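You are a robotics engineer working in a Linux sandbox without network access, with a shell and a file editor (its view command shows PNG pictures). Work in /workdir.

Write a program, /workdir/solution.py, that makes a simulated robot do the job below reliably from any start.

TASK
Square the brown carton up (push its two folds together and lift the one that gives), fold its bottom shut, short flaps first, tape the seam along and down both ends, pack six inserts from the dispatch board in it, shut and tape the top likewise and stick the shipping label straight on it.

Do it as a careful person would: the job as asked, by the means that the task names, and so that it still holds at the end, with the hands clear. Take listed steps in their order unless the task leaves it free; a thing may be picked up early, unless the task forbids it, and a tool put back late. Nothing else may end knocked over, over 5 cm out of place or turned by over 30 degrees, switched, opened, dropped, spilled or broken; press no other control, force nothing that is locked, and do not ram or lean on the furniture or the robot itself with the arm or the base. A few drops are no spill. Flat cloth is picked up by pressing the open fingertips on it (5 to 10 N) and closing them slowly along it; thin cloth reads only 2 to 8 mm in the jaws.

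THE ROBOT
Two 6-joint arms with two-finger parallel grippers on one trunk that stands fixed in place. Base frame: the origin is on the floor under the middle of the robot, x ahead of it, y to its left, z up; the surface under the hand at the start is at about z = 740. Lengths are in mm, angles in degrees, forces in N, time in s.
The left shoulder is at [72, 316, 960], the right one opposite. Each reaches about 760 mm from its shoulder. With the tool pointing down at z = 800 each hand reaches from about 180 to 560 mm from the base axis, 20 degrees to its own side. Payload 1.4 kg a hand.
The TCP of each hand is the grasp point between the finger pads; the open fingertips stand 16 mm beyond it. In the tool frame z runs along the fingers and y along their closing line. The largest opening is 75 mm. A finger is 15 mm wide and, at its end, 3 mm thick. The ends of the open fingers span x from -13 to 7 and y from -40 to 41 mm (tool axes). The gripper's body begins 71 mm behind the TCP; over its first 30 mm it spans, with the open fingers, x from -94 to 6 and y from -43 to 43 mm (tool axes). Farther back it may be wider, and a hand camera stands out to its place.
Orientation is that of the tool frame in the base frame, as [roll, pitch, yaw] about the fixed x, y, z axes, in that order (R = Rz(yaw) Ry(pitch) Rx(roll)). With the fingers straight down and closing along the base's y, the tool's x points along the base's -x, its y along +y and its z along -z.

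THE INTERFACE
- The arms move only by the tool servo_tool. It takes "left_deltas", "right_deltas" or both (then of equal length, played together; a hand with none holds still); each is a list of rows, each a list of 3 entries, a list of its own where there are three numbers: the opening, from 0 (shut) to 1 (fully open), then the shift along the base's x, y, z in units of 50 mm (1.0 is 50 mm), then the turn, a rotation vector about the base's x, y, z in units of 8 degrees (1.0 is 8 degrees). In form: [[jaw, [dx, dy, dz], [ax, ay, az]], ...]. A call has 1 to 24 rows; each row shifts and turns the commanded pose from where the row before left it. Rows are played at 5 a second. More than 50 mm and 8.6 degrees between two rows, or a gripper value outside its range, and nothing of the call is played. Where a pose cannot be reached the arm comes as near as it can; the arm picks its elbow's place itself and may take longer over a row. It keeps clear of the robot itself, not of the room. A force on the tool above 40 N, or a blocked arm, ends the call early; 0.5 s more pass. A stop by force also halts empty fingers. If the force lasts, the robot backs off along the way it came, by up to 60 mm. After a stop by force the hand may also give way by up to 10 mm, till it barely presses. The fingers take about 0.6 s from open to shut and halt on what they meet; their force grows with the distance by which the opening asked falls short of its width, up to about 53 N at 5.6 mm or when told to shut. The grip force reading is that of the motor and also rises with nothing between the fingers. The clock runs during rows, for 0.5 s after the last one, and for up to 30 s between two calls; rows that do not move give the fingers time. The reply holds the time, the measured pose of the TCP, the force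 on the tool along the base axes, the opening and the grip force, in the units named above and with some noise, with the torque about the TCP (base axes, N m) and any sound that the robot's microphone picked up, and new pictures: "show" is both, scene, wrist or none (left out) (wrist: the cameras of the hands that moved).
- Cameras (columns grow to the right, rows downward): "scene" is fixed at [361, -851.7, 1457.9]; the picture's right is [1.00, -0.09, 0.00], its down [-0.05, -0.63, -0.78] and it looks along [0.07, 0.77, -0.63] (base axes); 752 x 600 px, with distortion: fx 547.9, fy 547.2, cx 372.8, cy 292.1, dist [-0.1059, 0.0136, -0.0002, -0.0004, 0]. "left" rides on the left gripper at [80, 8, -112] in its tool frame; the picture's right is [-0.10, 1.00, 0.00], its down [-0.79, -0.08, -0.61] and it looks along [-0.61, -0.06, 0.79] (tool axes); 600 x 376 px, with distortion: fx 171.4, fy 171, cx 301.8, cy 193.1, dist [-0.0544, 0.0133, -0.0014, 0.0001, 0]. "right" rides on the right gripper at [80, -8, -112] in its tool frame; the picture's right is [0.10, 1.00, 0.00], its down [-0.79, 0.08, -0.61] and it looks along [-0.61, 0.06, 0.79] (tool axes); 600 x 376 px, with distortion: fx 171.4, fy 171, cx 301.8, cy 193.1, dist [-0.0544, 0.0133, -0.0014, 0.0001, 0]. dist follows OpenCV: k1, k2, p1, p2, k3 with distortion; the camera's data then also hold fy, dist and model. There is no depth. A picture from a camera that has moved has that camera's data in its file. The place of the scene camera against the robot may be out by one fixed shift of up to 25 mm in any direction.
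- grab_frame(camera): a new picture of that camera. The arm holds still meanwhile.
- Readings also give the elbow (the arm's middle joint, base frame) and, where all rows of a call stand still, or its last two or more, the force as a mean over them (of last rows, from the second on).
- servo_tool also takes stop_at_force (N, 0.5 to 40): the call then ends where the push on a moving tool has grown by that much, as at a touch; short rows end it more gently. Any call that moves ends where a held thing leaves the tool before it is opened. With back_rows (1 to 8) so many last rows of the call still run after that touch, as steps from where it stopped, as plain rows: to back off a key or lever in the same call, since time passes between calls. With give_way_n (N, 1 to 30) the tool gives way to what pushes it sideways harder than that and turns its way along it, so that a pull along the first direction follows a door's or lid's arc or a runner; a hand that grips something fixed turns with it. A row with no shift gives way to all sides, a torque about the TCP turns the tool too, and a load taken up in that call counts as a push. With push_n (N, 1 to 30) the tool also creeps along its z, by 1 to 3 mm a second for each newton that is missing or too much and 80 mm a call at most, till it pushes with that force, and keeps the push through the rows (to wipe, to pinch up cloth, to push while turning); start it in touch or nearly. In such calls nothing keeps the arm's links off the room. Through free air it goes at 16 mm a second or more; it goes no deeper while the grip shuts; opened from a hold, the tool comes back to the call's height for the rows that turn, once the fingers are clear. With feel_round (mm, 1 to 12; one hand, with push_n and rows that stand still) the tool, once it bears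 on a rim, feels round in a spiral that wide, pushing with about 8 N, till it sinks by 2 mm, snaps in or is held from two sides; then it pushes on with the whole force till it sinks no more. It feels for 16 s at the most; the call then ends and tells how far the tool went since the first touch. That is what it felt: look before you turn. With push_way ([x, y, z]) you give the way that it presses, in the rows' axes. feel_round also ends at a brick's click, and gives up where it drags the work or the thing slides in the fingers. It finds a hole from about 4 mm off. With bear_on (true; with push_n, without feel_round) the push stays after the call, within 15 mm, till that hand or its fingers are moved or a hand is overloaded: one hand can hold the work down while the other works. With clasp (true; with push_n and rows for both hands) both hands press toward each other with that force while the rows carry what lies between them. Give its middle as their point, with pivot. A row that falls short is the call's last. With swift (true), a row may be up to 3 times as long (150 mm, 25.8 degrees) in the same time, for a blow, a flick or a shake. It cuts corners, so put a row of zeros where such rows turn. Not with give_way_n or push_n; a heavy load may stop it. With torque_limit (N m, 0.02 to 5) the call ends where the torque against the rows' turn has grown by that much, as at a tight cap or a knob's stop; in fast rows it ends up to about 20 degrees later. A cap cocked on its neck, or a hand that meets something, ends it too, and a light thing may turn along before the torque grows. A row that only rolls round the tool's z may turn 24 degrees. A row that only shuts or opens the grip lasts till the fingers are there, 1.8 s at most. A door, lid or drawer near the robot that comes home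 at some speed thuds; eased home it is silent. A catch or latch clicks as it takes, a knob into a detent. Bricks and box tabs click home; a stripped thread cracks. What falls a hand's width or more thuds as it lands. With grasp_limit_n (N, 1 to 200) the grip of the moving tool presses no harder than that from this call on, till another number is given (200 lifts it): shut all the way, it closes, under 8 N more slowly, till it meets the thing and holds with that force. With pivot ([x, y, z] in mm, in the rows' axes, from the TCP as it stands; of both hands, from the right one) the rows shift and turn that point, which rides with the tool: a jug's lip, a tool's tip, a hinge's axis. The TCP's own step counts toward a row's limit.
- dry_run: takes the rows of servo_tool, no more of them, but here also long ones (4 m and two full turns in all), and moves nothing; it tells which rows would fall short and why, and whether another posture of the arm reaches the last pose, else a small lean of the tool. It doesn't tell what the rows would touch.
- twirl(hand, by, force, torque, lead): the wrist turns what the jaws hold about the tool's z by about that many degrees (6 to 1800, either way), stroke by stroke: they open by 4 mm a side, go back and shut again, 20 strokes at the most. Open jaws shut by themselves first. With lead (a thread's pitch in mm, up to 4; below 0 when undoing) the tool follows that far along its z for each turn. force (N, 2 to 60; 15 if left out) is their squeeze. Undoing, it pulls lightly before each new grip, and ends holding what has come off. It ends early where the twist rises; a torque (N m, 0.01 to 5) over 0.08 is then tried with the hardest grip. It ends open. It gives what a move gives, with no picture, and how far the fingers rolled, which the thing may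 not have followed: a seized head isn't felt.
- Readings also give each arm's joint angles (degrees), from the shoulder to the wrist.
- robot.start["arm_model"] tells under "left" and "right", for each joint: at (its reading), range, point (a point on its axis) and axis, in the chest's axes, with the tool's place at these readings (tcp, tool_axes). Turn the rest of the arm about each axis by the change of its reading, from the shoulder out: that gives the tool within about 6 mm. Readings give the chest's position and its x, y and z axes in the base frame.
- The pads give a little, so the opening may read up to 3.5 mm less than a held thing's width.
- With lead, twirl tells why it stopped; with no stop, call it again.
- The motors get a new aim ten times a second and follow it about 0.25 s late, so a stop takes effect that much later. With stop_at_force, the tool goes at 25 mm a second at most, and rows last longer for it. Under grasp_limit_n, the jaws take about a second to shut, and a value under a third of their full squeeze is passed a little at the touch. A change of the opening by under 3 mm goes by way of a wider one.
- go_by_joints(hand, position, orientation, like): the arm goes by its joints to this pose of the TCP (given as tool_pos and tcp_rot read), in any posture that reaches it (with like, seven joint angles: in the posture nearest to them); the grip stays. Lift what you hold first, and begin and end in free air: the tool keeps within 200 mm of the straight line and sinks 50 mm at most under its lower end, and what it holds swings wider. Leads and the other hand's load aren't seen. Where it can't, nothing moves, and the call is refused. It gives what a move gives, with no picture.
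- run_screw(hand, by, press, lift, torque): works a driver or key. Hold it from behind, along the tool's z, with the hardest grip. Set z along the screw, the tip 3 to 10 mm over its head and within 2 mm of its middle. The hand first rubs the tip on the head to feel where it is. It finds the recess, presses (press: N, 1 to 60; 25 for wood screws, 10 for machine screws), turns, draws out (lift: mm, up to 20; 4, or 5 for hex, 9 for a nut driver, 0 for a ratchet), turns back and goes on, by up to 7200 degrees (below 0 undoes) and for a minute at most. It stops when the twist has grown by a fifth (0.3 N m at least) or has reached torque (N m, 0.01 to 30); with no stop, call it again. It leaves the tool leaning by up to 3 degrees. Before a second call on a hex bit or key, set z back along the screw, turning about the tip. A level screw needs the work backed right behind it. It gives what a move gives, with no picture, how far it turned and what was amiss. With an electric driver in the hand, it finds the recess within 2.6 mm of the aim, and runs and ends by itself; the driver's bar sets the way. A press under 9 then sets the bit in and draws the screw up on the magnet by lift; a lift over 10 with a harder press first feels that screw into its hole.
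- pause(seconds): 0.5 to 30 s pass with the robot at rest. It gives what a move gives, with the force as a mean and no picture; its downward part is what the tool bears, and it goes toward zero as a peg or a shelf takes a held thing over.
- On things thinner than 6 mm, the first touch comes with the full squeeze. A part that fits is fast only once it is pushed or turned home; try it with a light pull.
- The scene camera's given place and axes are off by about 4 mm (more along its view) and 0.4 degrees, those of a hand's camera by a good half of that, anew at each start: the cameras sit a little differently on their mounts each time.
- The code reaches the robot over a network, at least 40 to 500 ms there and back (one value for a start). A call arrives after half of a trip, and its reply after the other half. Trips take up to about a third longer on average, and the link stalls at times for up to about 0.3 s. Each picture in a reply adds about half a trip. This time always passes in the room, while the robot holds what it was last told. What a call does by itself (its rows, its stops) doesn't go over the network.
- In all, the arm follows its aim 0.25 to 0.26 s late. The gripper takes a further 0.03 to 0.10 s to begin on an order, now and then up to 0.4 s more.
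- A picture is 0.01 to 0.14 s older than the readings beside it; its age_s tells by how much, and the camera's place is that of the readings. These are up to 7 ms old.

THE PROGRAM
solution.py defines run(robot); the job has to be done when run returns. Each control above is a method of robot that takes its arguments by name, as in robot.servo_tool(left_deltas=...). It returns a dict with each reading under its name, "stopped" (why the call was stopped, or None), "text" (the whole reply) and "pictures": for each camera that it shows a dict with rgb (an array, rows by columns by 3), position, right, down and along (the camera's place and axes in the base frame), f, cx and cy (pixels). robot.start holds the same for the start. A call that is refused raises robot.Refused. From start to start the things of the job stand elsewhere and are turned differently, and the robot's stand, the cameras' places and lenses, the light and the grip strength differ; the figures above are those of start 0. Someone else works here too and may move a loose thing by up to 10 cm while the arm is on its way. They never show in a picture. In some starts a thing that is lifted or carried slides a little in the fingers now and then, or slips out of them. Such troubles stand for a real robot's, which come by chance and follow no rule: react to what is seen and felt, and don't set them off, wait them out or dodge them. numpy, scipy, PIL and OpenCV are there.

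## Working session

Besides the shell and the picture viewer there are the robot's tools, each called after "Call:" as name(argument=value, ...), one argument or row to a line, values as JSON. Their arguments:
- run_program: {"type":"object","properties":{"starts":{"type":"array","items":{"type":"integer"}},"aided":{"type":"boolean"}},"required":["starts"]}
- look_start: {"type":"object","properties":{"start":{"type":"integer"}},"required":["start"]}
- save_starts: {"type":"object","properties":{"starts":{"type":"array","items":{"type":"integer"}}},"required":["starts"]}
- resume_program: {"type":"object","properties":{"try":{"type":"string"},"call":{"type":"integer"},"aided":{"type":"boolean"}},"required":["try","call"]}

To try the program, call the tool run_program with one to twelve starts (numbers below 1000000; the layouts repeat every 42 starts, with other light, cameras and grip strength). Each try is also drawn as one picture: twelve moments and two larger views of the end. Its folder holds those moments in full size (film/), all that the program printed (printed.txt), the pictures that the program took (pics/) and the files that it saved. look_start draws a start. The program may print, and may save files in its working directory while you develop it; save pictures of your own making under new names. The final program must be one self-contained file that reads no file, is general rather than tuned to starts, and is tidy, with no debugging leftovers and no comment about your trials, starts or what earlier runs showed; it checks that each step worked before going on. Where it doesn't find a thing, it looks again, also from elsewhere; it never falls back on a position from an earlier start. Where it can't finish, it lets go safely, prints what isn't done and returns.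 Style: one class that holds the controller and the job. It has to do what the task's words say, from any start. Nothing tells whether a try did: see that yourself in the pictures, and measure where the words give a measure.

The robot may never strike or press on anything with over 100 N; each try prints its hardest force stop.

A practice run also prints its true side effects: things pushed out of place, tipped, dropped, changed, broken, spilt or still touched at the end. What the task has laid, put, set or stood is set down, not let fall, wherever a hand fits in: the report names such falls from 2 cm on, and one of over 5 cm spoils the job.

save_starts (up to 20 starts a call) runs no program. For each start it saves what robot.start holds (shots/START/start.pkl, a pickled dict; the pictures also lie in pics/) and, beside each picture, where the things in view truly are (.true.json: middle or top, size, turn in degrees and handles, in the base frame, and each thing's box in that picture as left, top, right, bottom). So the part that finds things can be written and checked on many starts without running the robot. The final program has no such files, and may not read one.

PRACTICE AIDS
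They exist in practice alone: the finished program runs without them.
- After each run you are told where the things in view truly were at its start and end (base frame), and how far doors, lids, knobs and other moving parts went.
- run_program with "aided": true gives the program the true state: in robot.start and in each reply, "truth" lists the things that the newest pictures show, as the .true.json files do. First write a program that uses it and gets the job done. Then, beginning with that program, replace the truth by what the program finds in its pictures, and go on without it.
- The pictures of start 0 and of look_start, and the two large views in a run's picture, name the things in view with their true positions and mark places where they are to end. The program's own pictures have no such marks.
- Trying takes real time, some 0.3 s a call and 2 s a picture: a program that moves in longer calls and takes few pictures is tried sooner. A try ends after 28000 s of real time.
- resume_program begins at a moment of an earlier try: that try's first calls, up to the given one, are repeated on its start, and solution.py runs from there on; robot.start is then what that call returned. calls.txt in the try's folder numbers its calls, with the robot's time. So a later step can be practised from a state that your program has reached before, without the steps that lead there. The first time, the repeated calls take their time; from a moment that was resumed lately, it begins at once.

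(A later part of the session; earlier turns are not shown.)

View /tmp/m.png

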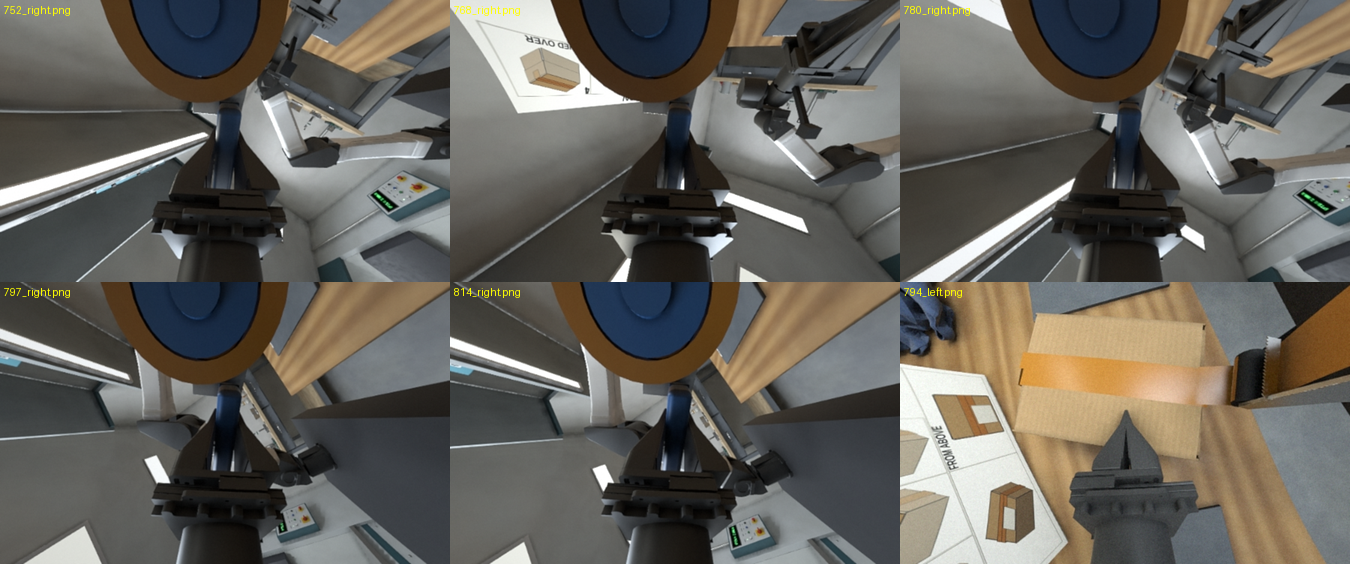

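```bash
cd /workdir; wc -l dev/src/*.py; cat dev/src/00_head.py dev/src/10_geo.py dev/src/15_shapes.py
```

```text
    55 dev/src/00_head.py
   166 dev/src/10_geo.py
    88 dev/src/15_shapes.py
   325 dev/src/20_arm.py
   182 dev/src/30_cam.py
   183 dev/src/40_fit.py
   186 dev/src/50_square.py
   212 dev/src/55_fold.py
   111 dev/src/58_pick.py
   155 dev/src/60_tape.py
    90 dev/src/70_pack.py
    94 dev/src/80_label.py
    57 dev/src/90_run.py
     4 dev/src/99_end.py
  1908 total
"""Squares up, tapes, packs, shuts and labels a carton with two soft arms.

Lengths are in mm, angles in degrees and forces in N. A pose is a 4 x 4 matrix in the base
frame. A hand is LEFT or RIGHT, which is also the sign of y on its side.
"""
import contextlib
import itertools
import re

import cv2
import numpy as np
from scipy.sparse.csgraph import dijkstra
from scipy.spatial.transform import Rotation

LEFT, RIGHT = HANDS = (1, -1)
NAME = {LEFT: "left", RIGHT: "right"}
X, Y, Z = np.eye(3)

# The arms: link lengths, joint ranges, and how the soft joints behave.
SHOULDER, UPPER_ARM, FOREARM, WRIST_LINK, ELBOW_BEND = 20.0, 264.0, 252.2, 74.1, 13.77
WRIST = np.array([-44.0, 0, -166.2])
LOW = np.array([-147.0, -87, 21, -87, 4, -117])
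HIGH = np.array([172.0, 117, 174, 87, 176, 117])
STIFFNESS = np.array([80.0, 80, 80, 10, 10, 10])  # N m per radian
FRICTION = np.array([0.35, 0.95, 0.95, 0.9, 1.05, 0.9])  # how far a joint trails its aim
FLEX = np.array([0.1, 0.03, 0.04, 0.08, 0.11, 0.12])  # unread yield per degree of that trail

# Points of the shut fingers' end, and balls (x, y, z, radius) that cover the hand.
TIP, HEEL, TOE = np.array([[-3.0, 0, 16], [-13, 0, 16], [7, 0, 16]])
FINGER = np.array([(-8, 1, 12, 4), (2, 1, 12, 4), (-13, 2, 0, 6), (0, 2, 0, 6), (-22, 3, -16, 8),
                   (-3, 5, -16, 9), (-38, 5, -34, 10), (-6, 8, -35, 12), (-72, 6, -58, 11),
                   (-42, 9, -55, 14), (-8, 12, -57, 15)], float)
PALM = np.array([(x, y, -86, 21) for x in (-76, -44, -12) for y in (-25, 25)]
                + [(-44, 0, -120, 35), (-44, 0, -160, 38), (-44, 0, -195, 32), (15, 0, -115, 11),
                   (38, 0, -115, 11), (60, 0, -115, 12), (86, 0, -119, 24)], float)

TABLE = 740.0
BOARD_TOP = 748.0
LABEL_TOP = 823.0
GUN_HEIGHT = 777.0
# The tape gun in its own frame: roller, weight, centre of gravity, and balls that cover it.
ROLLER, GUN_WEIGHT, GUN_BALANCE = np.array([141.0, -50, 0]), 3.5, np.array([20.0, 0, 0])
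GUN_BALLS = np.array([(x, -18.5, 0, 19) for x in (-138, -105, -30)] + [(105, -25, 0, 25), (141, -50, -12, 14), (141, -50, 12, 14)]
                     + [(36 + x, 8 + y, 0, 27) for x, y in ((31, 0), (15, 27), (-15, 27), (-31, 0), (-15, -27), (15, -27))])
ON_TOP, ON_WALL = 65.3, 136.3  # the roller's middle from the carton's, as it rolls on these
ASIDES = (-5, -13, 3, -9, 10, -20)  # offsets of the roller from the seam, tried in turn until the tape takes
FLAT = 2.2  # the angle between the walls of the flat carton
FLAP, FLAP_NOTCH = 86.0, (1.0, 3.0)
# How the carton can rest: its turn from standing, and its middle's height with square and sheared walls.
POSTURES = {"lying": (-90 * X, 3.7, 85), "on flaps": (0 * X, 137, 0), "on end": (90 * Y, 3.7, 120),
            "upright": (0 * X, 53, 0)}
INSERT_HEIGHT, INSERT_WEIGHT = 34.0, 0.5
INSERT_BALLS = np.array([(x, y, 17, 21) for x in (-8, 8) for y in (-20, 20)])
INSERTS = [f"insert {number}" for number in range(1, 7)]
SURE = 0.4  # the share of its edges that shows a thing to be there


def unit(v):
    v = np.asarray(v, float)
    return v / (np.linalg.norm(v, axis=-1, keepdims=True) + 1e-12)


def stack(*parts):
    return np.stack(np.broadcast_arrays(*parts), -1).astype(float)


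def dot(a, b):
    return (a * b).sum(-1)


def sin(angle):
    return np.sin(np.radians(angle))


def cos(angle):
    return np.cos(np.radians(angle))


def heading(v):
    return np.degrees(np.arctan2(v[..., 1], v[..., 0]))


def wrap(angle, period=360):
    return (angle + period / 2) % period - period / 2


def pose(axes=np.eye(3), place=(0, 0, 0)):
    out = np.zeros(np.broadcast_shapes(np.shape(axes)[:-2], np.shape(place)[:-1]) + (4, 4))
    out[..., :3, :3], out[..., :3, 3], out[..., 3, 3] = axes, place, 1
    return out


def shift(x=0, y=0, z=0):
    return pose(place=stack(x, y, z))


def turn(axis, angle=1.0):
    """The pose turned by the rotation vector axis * angle."""
    vector = np.asarray(axis, float) * np.asarray(angle, float)[..., None]
    axes = Rotation.from_rotvec(vector.reshape(-1, 3), degrees=True).as_matrix()
    return pose(axes.reshape(vector.shape + (3,)))


def aligned(z, x):
    """The pose with this z axis, and its x axis as near to x as can be."""
    z = unit(z)
    y = unit(np.cross(z, x))
    return pose(stack(np.cross(y, z), y, z))


def put(frame, points):
    return rotate(frame, points) + frame[..., :3, 3]


def rotate(frame, vectors):
    return (frame[..., :3, :3] @ np.asarray(vectors, float)[..., None])[..., 0]


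def placed(frame, point, place):
    """The frame, shifted so that this point of it comes to the place."""
    return pose(place=place - put(frame, point)) @ frame


def inverse(frame):
    return np.linalg.inv(frame)


def twist(a, b):
    """Shift and rotation vector that lead from pose a to pose b."""
    axes = b[..., :3, :3] @ np.swapaxes(a[..., :3, :3], -1, -2)
    vector = Rotation.from_matrix(axes.reshape(-1, 3, 3)).as_rotvec(degrees=True)
    return b[..., :3, 3] - a[..., :3, 3], vector.reshape(axes.shape[:-1])


def blend(a, b, share, pivot=(0, 0, 0)):
    share = np.asarray(share, float)
    place = put(a, pivot) + share[..., None] * (put(b, pivot) - put(a, pivot))
    return placed(turn(twist(a, b)[1], share) @ a, pivot, place)


def box_distance(points, box):
    """Signed distance from a box, which is its frame and its half sizes."""
    frame, half = box
    over = np.abs((points - frame[:3, 3]) @ frame[:3, :3]) - half
    return np.linalg.norm(np.maximum(over, 0), axis=-1) + np.minimum(over.max(-1), 0)


def box(frame, low, high):
    return frame @ pose(place=np.add(low, high) / 2), np.subtract(high, low) / 2


def chain(hand, joints):
    """The tool's pose, and the places of shoulder, elbow, forearm's crook and end, and wrist motor."""
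    base, lift, elbow, pitch, swing, roll = np.moveaxis(np.asarray(joints, float), -1, 0)
    out = stack(cos(base), -hand * sin(base), 0)
    across = np.cross(Z, out)

    def along(rise):
        return cos(rise)[..., None] * out + sin(rise)[..., None] * Z

    a = np.array([60, 300 * hand, 960]) + SHOULDER * out
    b = a + UPPER_ARM * along(90 - lift)
    c = b + FOREARM * along(90 - lift - elbow + ELBOW_BEND)
    link, under = along(90 - lift - elbow - pitch), along(-lift - elbow - pitch)
    z = sin(swing)[..., None] * link - hand * cos(swing)[..., None] * across
    x = cos(roll)[..., None] * under - hand * sin(roll)[..., None] * np.cross(z, under)
    wrist = c + WRIST_LINK * link
    return placed(aligned(z, x), WRIST, wrist), (a, b, c - 245 * along(90 - lift - elbow), c, wrist - 66 * under)


def nominal_mount(hand):
    return shift(79.6, 8 * hand, -112.3) @ aligned((-0.6093, -0.0595 * hand, 0.7907),
                                                   (-0.0975 * hand, 0.9952, 0))


def forward(hand, joints):
    return chain(hand, joints)[0]


def solve(hand, tool):
    """Joint angles for a pose. Beyond the arm's length the elbow's angle leaves its range."""
    wrist = put(tool, WRIST) - [60, 300 * hand, 960]
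    out = unit(wrist * [1, 1, 0])
    across = np.cross(Z, out)
    x, z = tool[..., :3, 0], tool[..., :3, 2]
    link = unit(z - across * dot(z, across)[..., None])
    end = wrist - WRIST_LINK * link - SHOULDER * out
    span = np.linalg.norm(end, axis=-1)
    bend = (span ** 2 - UPPER_ARM ** 2 - FOREARM ** 2) / (2 * UPPER_ARM * FOREARM)
    bend = np.degrees(np.arccos(np.clip(bend, -1, 1)))
    rise = heading(stack(dot(end, out), end[..., 2])) + heading(
        stack(UPPER_ARM + FOREARM * cos(bend), FOREARM * sin(bend)))
    elbow = bend + ELBOW_BEND - np.maximum(span - UPPER_ARM - FOREARM, 0) / 3
    pitch = wrap(rise - bend - ELBOW_BEND - heading(stack(dot(link, out), link[..., 2])))
    swing = heading(stack(-hand * dot(z, across), dot(z, link)))
    under = np.cross(across, link)
    roll = heading(stack(dot(under, x), -hand * dot(np.cross(under, x), z)))
    return stack(-hand * heading(out), 90 - rise, elbow, pitch, swing, roll)


def eased(hand, tool, pivot=TIP):
    """The pose, leant outward about a point of the tool as far as the wrist's range calls for."""
    for _ in range(6):
        joints = solve(hand, tool)
        axis = stack(-hand * sin(joints[..., 0]), -cos(joints[..., 0]), 0)
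        lean = 0.6 * np.maximum(np.maximum(joints[..., 3] - 76, 2 * (38 - joints[..., 2])).clip(None, 20), 0)
        tool = placed(turn(axis, lean) @ tool, pivot, put(tool, pivot))
    return tool


def jacobian(hand, joints, point):
    """Shift of a point of the tool per degree of each joint, a row for each."""
    joints = np.asarray(joints)[..., None, :]
    return (put(forward(hand, joints + 0.01 * np.eye(6)), point)
            - put(forward(hand, joints), point)) / 0.01


def lean_for(hand, joints, point, force):
    """How far the joints' aims must lead for this point of the tool to exert the force."""
    torque = dot(jacobian(hand, joints, point), np.asarray(force, float)[..., None, :])
    return np.degrees(np.degrees(torque) / 1000 / STIFFNESS) * (1 + FLEX)


# The things of the job, each as a list of boxes. Values start with x, y and yaw, and may come in rows.

def level(values, height=0.0):
    values = np.asarray(values, float)
    return shift(values[..., 0], values[..., 1], height) @ turn(Z, values[..., 2])


def block(length, width, low, high):
    return lambda values: [box(level(values), (-length / 2, -width / 2, low), (length / 2, width / 2, high))]


def leaflet_shape(values):
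    return [box(level(values, TABLE + 2) @ turn(Y, -60), (0, -210, -1), (297, 210, 1))]


def gun_parts(frame):
    """Handle, roll, hub and roller."""
    return [box(frame, (-153.5, -29.5, -16), (-33, -7.5, 16)), box(frame, (-19, -47, -24), (91, 63, 24)),
            box(frame, (-2, -30, 24), (74, 46, 25)), box(frame, (128.5, -62.5, -25), (153.5, -37.5, 25))]


def gun_shape(values):
    return gun_parts(level(values, GUN_HEIGHT))


def carton_frame(values, posture):
    """The carton's middle, with x along its long walls and z toward the end that is worked on."""
    tip, rise, side = POSTURES[posture]
    return level(values, TABLE + rise + side * sin(np.asarray(values)[..., 3])) @ turn(tip)


def carton_parts(values, posture):
    """Walls, flaps of the worked end and flaps of the other end, each in the order +y, +x, -y, -x.

    The values go on with the angle between the walls and the eight flaps' angles.
    """
    values = np.asarray(values, float)
    frame, skew = carton_frame(values, posture), values[..., 3]
    long_wall = shift(85 * cos(skew), 85 * sin(skew) + 2)
    short_wall = shift(120) @ turn(Z, skew - 180) @ shift(0, 2)
    walls = [(frame @ turn(Z, about) @ wall, half) for about in (0, 180)
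             for wall, half in ((long_wall, np.array([120, 1.8, 51])), (short_wall, np.array([85, 1.8, 47])))]
    flaps = [box(wall @ turn(Y, 180 * end) @ shift(z=half[2]) @ turn(X, values[..., 4 + 4 * end + i]),
                 (FLAP_NOTCH[i % 2] - half[0], -1.8, 0), (half[0] - FLAP_NOTCH[i % 2], 1.8, FLAP))
             for end in (0, 1) for i, (wall, half) in enumerate(walls)]
    return walls + flaps


def balance(parts):
    """The centre of gravity of boxes of one material."""
    return np.average([frame[:3, 3] for frame, _ in parts], 0, [half.prod() for _, half in parts])


SHAPES = {"table edge": block(1, 1000, TABLE - 2, TABLE), "leaflet": leaflet_shape,
          "taping board": block(270, 330, TABLE, BOARD_TOP), "gun": gun_shape,
          "label": block(76, 114, LABEL_TOP - 1, LABEL_TOP),
          "dispatch board": block(180, 320, TABLE, BOARD_TOP)}


def sideways(hand, lean, pitch):
    """A hand that points ahead and down by pitch, leans out to its side and has its camera outermost."""
    return turn(Y, pitch) @ aligned(stack(cos(lean), -hand * sin(lean), 0), hand * Y)


def outline(half):
    """Short strokes along a box's edges, as their two ends. A square box stands for a drum."""
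    if half[0] == half[1]:
        angles = np.arange(0, 360, 400 / half[0])[:, None] + np.degrees([[[0]], [[1 / half[0]]]])
        return stack(half[0] * cos(angles), half[0] * sin(angles), [-half[2], half[2]]).reshape(2, -1, 3)
    strokes = []
    for axis, a, b in itertools.product(range(3), (-1, 1), (-1, 1)):
        along = np.linspace(-half[axis], half[axis], 2 + int(half[axis] / 5))[1:-1] + [[0], [1]]
        strokes.append(np.roll(stack(along, a * half[axis - 2], b * half[axis - 1]), axis, -1))
    return np.concatenate(strokes, 1)


def hidden(points, eye, parts):
    """Which points lie behind any of these boxes."""
    out = np.zeros(len(points), bool)
    for frame, half in parts:
        half = np.maximum(half * ([0.8, 0.8, 1] if half[0] == half[1] else 1) - 0.7, 0.01)
        start = (points - frame[:3, 3]) @ frame[:3, :3]
        way = (eye - points) @ frame[:3, :3] + 1e-9
        a, b = (-half - start) / way, (half - start) / way
        out |= np.minimum(a, b).max(1).clip(0) < np.maximum(a, b).min(1).clip(None, 1)
    return out
```

```bash
cd /workdir; cat dev/src/20_arm.py
```

```text
class CartonJob:
    """The controller of both arms, what it knows of the bench, and the job's steps."""

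    def __init__(self, robot):
        self.robot = robot
        self.reading = robot.start
        self.random = np.random.default_rng(0)
        self.offset = {h: np.zeros(6) for h in HANDS}  # true less read joint angles
        self.mount = {h: nominal_mount(h) for h in HANDS}
        self.point = {h: TIP for h in HANDS}  # the point of the tool that works
        self.load = {h: None for h in HANDS}  # weight, its place and the balls of a held thing
        self.held, self.taken = {}, {}  # the frame of a held thing in the tool's, and its name
        self.jaw = {h: min(1.0, self.reading[NAME[h] + "_opening"] / 75) for h in HANDS}
        self.things = {"table": [box(pose(), (150, -1000, 600), (1200, 1000, TABLE))]}
        self.keep_off(0)
        self.failures = 0  # how often the present step has gone wrong
        self.known = {}  # the values of each thing's shape
        self.posture = "lying"
        self.rivals = []  # other postures and values that the last move may have left the carton in
        self.home = None  # where the tape gun belongs
        self.packed = []
        self.insert_hold = self.label_hold = None  # the chosen ways to hold these
        self.rips = 0  # how often tape was heard to come off the roll
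        self.command, self.goal, self.force, self.way, self.trim = {}, {}, {}, {}, {}
        self.start_from_readings()

    # ---------------------------------------------------------------- driving the arms

    def call(self, name, **arguments):
        reply = getattr(self.robot, name)(**arguments)
        self.reading = {**self.reading, **reply}
        self.rips += "rip" in reply["text"].partition("heard:")[2].partition("\n")[0]
        return reply

    def read_pose(self, hand):
        angles = self.reading[NAME[hand] + "_tcp_rot"]
        return pose(Rotation.from_euler("xyz", angles, degrees=True).as_matrix(),
                    self.reading[NAME[hand] + "_tool_pos"])

    def joints(self, hand, read=None):
        """The true joint angles, as well as they are known."""
        read = solve(hand, self.read_pose(hand) if read is None else read)
        return read + self.offset[hand] + FLEX * (read - solve(hand, self.command[hand]))

    def tool(self, hand):
        return forward(hand, self.joints(hand))

    def wanted(self, hand):
        return forward(hand, self.goal[hand])

    def error(self, hand):
        """From the working point to where it should be."""
        return put(self.wanted(hand), self.point[hand]) - put(self.tool(hand), self.point[hand])

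    def opening(self, hand):
        return self.reading[NAME[hand] + "_opening"]

    def start_from_readings(self):
        """The robot holds its measured poses at the start and after a stop."""
        for hand in HANDS:
            self.command[hand] = self.read_pose(hand)
            self.goal[hand] = self.joints(hand)
            self.force[hand], self.way[hand], self.trim[hand] = np.zeros(3), np.zeros(6), np.zeros(6)

    def recover(self):
        """After rows that were not played, makes the measured poses the commanded ones."""
        self.start_from_readings()
        for hand, tool in self.command.items():
            with contextlib.suppress(self.robot.Refused):
                self.call("go_by_joints", hand=NAME[hand], position=tool[:3, 3].tolist(),
                          orientation=Rotation.from_matrix(tool[:3, :3]).as_euler("xyz", degrees=True).tolist())

    def send(self, aims, jaws, again=0):
        """Plays rows of motor angles and jaw openings, split as the robot needs them.

        Hands that are meant to press may take up their work again so many times after a stop.
        """
        rows, sources, count = {h: [] for h in aims}, [], len(next(iter(aims.values())))
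        for i in range(count):
            ends = {h: forward(h, np.clip(aims[h][i], LOW, HIGH)) for h in aims}
            steps = {h: twist(self.command[h], ends[h]) for h in aims}
            parts = 1 + int(max(max(np.linalg.norm(d) / 49, np.linalg.norm(r) / 8.5)
                                for d, r in steps.values()))
            sources += parts * [i]
            for hand, (d, r) in steps.items():
                self.command[hand], self.jaw[hand] = ends[hand], float(jaws[hand][i])
                rows[hand] += parts * [[self.jaw[hand], (d / 50 / parts).tolist(),
                                        (r / 8 / parts).tolist()]]
        for first in range(0, len(sources), 24):
            self.call("servo_tool", **{NAME[h] + "_deltas": rows[h][first:first + 24] for h in rows})
            row = re.search(r"row (\d+).*(blocked|limit)", self.reading["stopped"] or "")
            if row and again:
                rest = range(sources[min(first + int(row[1]), len(sources)) - 1], count)
                aims = {h: [aims[h][i] if h in aims else solve(h, self.command[h]) for i in rest] for h in HANDS}
                self.command = {h: self.read_pose(h) for h in HANDS}
                return self.send(aims, {h: [self.jaw[h]] * len(rest) for h in HANDS}, again - 1)
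            if self.reading["stopped"]:
                self.start_from_readings()
                raise RuntimeError(f"the arm was stopped: {self.reading['stopped']}")
            if "approached as far as" in self.reading["text"]:
                self.recover()
                self.keep_off(self.caution + 10)
                raise RuntimeError("the arm fell short of its way")

    def follow(self, paths, forces=None, jaws=None, rest=True):
        """Follows rows of true joint angles, leading them for friction, weight and force."""
        aims, openings = {}, {}
        for hand, path in paths.items():
            force = (forces or {}).get(hand, np.zeros((len(path), 3)))
            aim = path - self.offset[hand] + self.trim[hand]
            aim += lean_for(hand, path, self.point[hand], force)
            if self.load[hand]:
                aim += lean_for(hand, path, self.load[hand][1], self.load[hand][0] * Z)
            lead = []
            for joints in path:
                self.way[hand] = np.clip(self.way[hand] + 4 * (joints - self.goal[hand]), -1, 1)
                self.goal[hand] = joints
                lead.append(FRICTION * self.way[hand])
            self.force[hand] = force[-1]
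            aims[hand] = aim + lead
            if rest:
                aims[hand] = np.vstack([aims[hand], aims[hand][-1], aim[-1] + 0.5 * lead[-1]])
            jaw = (jaws or {}).get(hand, self.jaw[hand])
            openings[hand] = np.interp(range(len(aims[hand])), (-1, len(path) - 1),
                                       (self.jaw[hand], jaw))
        self.send(aims, openings, 2 * any(np.any(force) for force in (forces or {}).values()))

    def move(self, poses, forces=None, jaws=None, step=25, rest=True):
        """Moves the hands together in straight lines through their poses.

        Each hand exerts its force (one, or one for each pose) with its working point.
        """
        poses = {h: np.reshape(p, (-1, 4, 4)) for h, p in poses.items()}
        keys = {h: np.concatenate([[self.wanted(h)], poses[h]]) for h in poses}
        loads = {h: np.vstack([self.force[h], np.broadcast_to(
            (forces or {}).get(h, 0.0), (len(poses[h]), 3))]) for h in poses}
        paths, pushes = {h: [] for h in poses}, {h: [] for h in poses}
        for i in range(len(next(iter(poses.values())))):
            rows = 1 + int(max(max(
                np.linalg.norm(np.diff(put(keys[h][i:i + 2], self.point[h]), axis=0)) / step,
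                np.linalg.norm(twist(*keys[h][i:i + 2])[1]) / min(6.5, step / 3),
                np.linalg.norm(loads[h][i + 1] - loads[h][i]) / 2.5) for h in poses))
            share = np.arange(1, rows + 1) / rows
            for h in poses:
                paths[h].extend(solve(h, blend(*keys[h][i:i + 2], share, self.point[h])))
                pushes[h].extend(loads[h][i] + share[:, None] * (loads[h][i + 1] - loads[h][i]))
        for hand in poses:
            if self.slack(hand, np.array(paths[hand])).min() < -4:
                raise RuntimeError(f"the {NAME[hand]} hand cannot reach its work")
        self.follow({h: np.array(paths[h]) for h in poses},
                    {h: np.array(pushes[h]) for h in poses}, jaws, rest)

    def settle(self, *hands, within=2.5):
        """In free air: works the remaining error of the joints off."""
        for _ in range(3):
            hands = [h for h in hands if np.linalg.norm(self.error(h)) > within]
            if not hands:
                return
            for hand in hands:
                miss = self.goal[hand] - self.joints(hand)
                short = miss * self.way[hand] > 0
                self.trim[hand] = np.clip(self.trim[hand] + np.where(
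                    short | (abs(miss) > FRICTION), 0.8 * miss, 0), -4, 4)
                self.way[hand] = np.where(abs(miss) > 0.2, np.sign(miss), 0)
            self.follow({h: self.goal[h][None] for h in hands})

    def track(self, ways, axes, force, most, free=(1, 1, 1)):
        """Follows rows of poses and learns the force that this takes, along the free ones of these axes."""
        learnt = {h: np.array(force, float) for h in ways}
        for i in range(len(next(iter(ways.values())))):
            self.move({h: ways[h][i] for h in ways},
                      {h: rotate(axes[h][i], learnt[h]) for h in ways}, step=14, rest=False)
            if max(np.linalg.norm(self.error(hand)) for hand in ways) > 45:
                self.goal.update({hand: self.joints(hand) for hand in ways})
                raise RuntimeError("the hand cannot follow its way")
            for hand in ways:
                arm, along = (hand, self.goal[hand], self.point[hand]), axes[hand][i, :3, :3].T
                give = lean_for(*arm, along) @ jacobian(*arm) @ along.T + np.eye(3)
                learnt[hand] += 0.7 * np.linalg.solve(give, along @ self.error(hand) * free) * free
                learnt[hand] *= np.where(free, most / max(most, np.linalg.norm(learnt[hand] * free)), 1)

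    def grip(self, hand, jaw):
        """Sets the jaws and waits for them."""
        self.send({hand: np.tile(solve(hand, self.command[hand]), (3, 1))}, {hand: [jaw] * 3})

    # ---------------------------------------------------------------- keeping clear

    def keep_off(self, caution):
        """Sets how much extra room the arms leave to the trunk and to each other."""
        self.caution = caution
        self.things["robot"] = [box(pose(), (-100, -400, 812), (168 + caution, 400, 895 + caution))]

    def slack(self, hand, joints):
        """Degrees left to the nearest end of a joint's range."""
        read = joints - self.offset[hand]
        return np.minimum(read - LOW, HIGH - read).min(-1)

    def balls(self, hand, joints, jaw=None, fingers=0, laden=True):
        """Centres and radii of the balls that cover an arm, less so many from each finger's end."""
        tool, (shoulder, elbow, crook, end, motor) = chain(hand, joints)
        finger = FINGER[fingers:] + [0, 37.5 * (self.jaw[hand] if jaw is None else jaw), 0, 0]
        held = self.load[hand][2] if self.load[hand] and laden else np.zeros((0, 4))
        local = np.vstack([finger, finger * [1, -1, 1, 1], PALM, held])
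        links = [shoulder + t * (elbow - shoulder) for t in (0.4, 0.7, 1)]
        links += [crook + t * (end - crook) for t in (0.2, 0.4, 0.6, 0.8, 1)] + [motor]
        centres = local[:, :3] @ np.swapaxes(tool[..., :3, :3], -1, -2) + tool[..., None, :3, 3]
        return (np.concatenate([centres, np.stack(links, -2)], -2),
                np.r_[local[:, 3], 45, 50, 64, 52, 40, 36, 36, 42, 40])

    def room(self, hand, joints, jaw=None, fingers=0, ignore=(), parts=()):
        """Distance between an arm and these boxes, or else the things on the bench."""
        centres, radii = self.balls(hand, joints, jaw, fingers, laden=not fingers)
        parts = parts or [part for name, boxes in self.things.items() if name not in ignore for part in boxes]
        return np.min([(box_distance(centres, part) - radii).min(-1) for part in parts], 0)

    def apart(self, hand, joints, others):
        """Distance between an arm and the other one."""
        (a, ra), (b, rb) = self.balls(hand, joints), self.balls(-hand, others)
        squares = (dot(a, a)[..., None] + dot(b, b)[..., None, :]
                   - 2 * a @ np.swapaxes(b, -1, -2))
        return (np.sqrt(np.maximum(squares, 0)) - ra[:, None] - rb).min((-1, -2)) - self.caution / 2

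    def clearance(self, hand, joints):
        return np.minimum(self.room(hand, joints), self.apart(hand, joints, self.goal[-hand]) - 10)

    def route(self, hand, target, margin):
        """Corners of a free way in joint space to the target, or None."""
        lever = np.array([8.0, 7, 6, 4.5, 4, 3])
        ends = np.array([self.goal[hand], target])
        tight = self.clearance(hand, ends) - 2

        def free(a, b):
            path = np.linspace(a, b, 3 + int(np.linalg.norm((b - a) * lever) / 18))
            away = np.linalg.norm((path[:, None] - ends) * lever, axis=-1)
            return (self.clearance(hand, path) > np.minimum(margin, (tight + 0.1 * away).min(1))).all()

        if free(*ends):
            return ends
        spread = self.random.uniform(0.1, 1, (600, 1)) * [35, 30, 35, 45, 40, 45]
        nodes = self.random.normal(
            ends[0] + self.random.uniform(-0.3, 1.3, (600, 1)).clip(0, 1) * (ends[1] - ends[0]), spread)
        nodes = nodes[(self.slack(hand, nodes) > 2) & (self.clearance(hand, nodes) > margin + 5)]
        nodes = np.vstack([ends, nodes[:160]])
        cost = np.linalg.norm((nodes[:, None] - nodes) * lever, axis=-1) + 80
        proven = set()
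        for _ in range(700):
            before = dijkstra(cost, indices=1, return_predecessors=True)[1]
            way = [0]
            while way[-1] > 1 or len(way) == 1:
                way.append(before[way[-1]])
            if way[-1] < 0:
                break
            for a, b in itertools.pairwise(way):
                if (a, b) not in proven and not free(nodes[a], nodes[b]):
                    cost[a, b] = cost[b, a] = np.inf
                    break
                proven.add((a, b))
            else:
                return nodes[way]
        return None

    def travel(self, hand, target, jaw=None):
        """Goes to a pose by a way that touches nothing."""
        joints = solve(hand, target)
        if self.slack(hand, joints) < -2:
            raise RuntimeError(f"the {NAME[hand]} hand cannot reach its work")
        for margin in (30, 18, 10):
            corners = self.route(hand, joints, margin)
            if corners is not None:
                break
        else:
            raise RuntimeError(f"the {NAME[hand]} hand finds no free way")
        path, pace = [], 0.65 if self.load[hand] or margin < 20 else 1
        for a, b in itertools.pairwise(corners):
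            tools = forward(hand, np.linspace(a, b, 11))
            d, r = (10 * np.linalg.norm(v, axis=1).max() for v in twist(tools[:-1], tools[1:]))
            share = np.linspace(0, 1, 3 + int(max(d / 38, r / 7) / pace))[1:, None]
            path.extend(a + (b - a) * (share - 0.06 * sin(360 * share)))
        self.trim[hand] *= 0.5
        self.follow({hand: np.array(path)}, jaws=None if jaw is None else {hand: jaw})

    def approach(self, ways, jaws=None):
        """Brings hands to the first poses of their ways. A hand that would be in the way is parked."""
        for turn_number, (hand, way) in enumerate(ways.items()):
            joints = solve(hand, way[:1] if -hand in ways else way)
            if not turn_number and self.apart(hand, joints, self.goal[-hand]).min() < 35:
                self.park(-hand)
            self.travel(hand, way[0], None if self.load[hand] else (jaws or {}).get(hand, 0))
        self.settle(*ways)

    def rating(self, hand, ways, jaw=None, fingers=0, ignore=()):
        """Rates ways (rows of poses) by reach and room: 1 is ample, 0 is none."""
        joints = solve(hand, ways)
        reach = self.slack(hand, joints).min(-1) / 15
        rating = np.minimum(reach, 1) + 0.02 * np.minimum(reach, 3)
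        good = reach > -0.2
        room = self.room(hand, joints[good], jaw, fingers, ignore).min(-1) / 20
        rating[good] += np.minimum(room - np.minimum(reach[good], 1), 0)
        return rating

    def touching(self, hand, ways, jaw, row):
        """Rates ways on which the fingertips move the carton, which they meet in this row."""
        return np.minimum(self.rating(hand, ways, jaw, ignore=("carton",)),
                          self.rating(hand, ways[:, row:row + 1], jaw, fingers=4) + 0.5)

    def best(self, rating, *choices):
        """The best rating among the combinations of the choices, and its combination.

        First choices are liked. After a failure, chance has a say.
        """
        options = np.array(list(itertools.product(*choices)), float)
        ratings = np.concatenate([rating(*part.T[..., None])
                                  for part in np.array_split(options, 1 + len(options) // 200)])
        unusual = (abs(options - options[0]) / (np.ptp(options, axis=0) + 1e-9)).sum(1)
        best = np.argmax(ratings - 0.15 * unusual + 0.1 * min(self.failures, 2) * self.random.random(len(options)))
        return ratings[best], options[best]

    def choose(self, what, rating, *choices):
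        rating, option = self.best(rating, *choices)
        print("   choose", what, option, round(rating, 2))  # DEBUG
        if rating < -0.15:
            raise RuntimeError(f"there is no reach or room to {what}")
        return option
```

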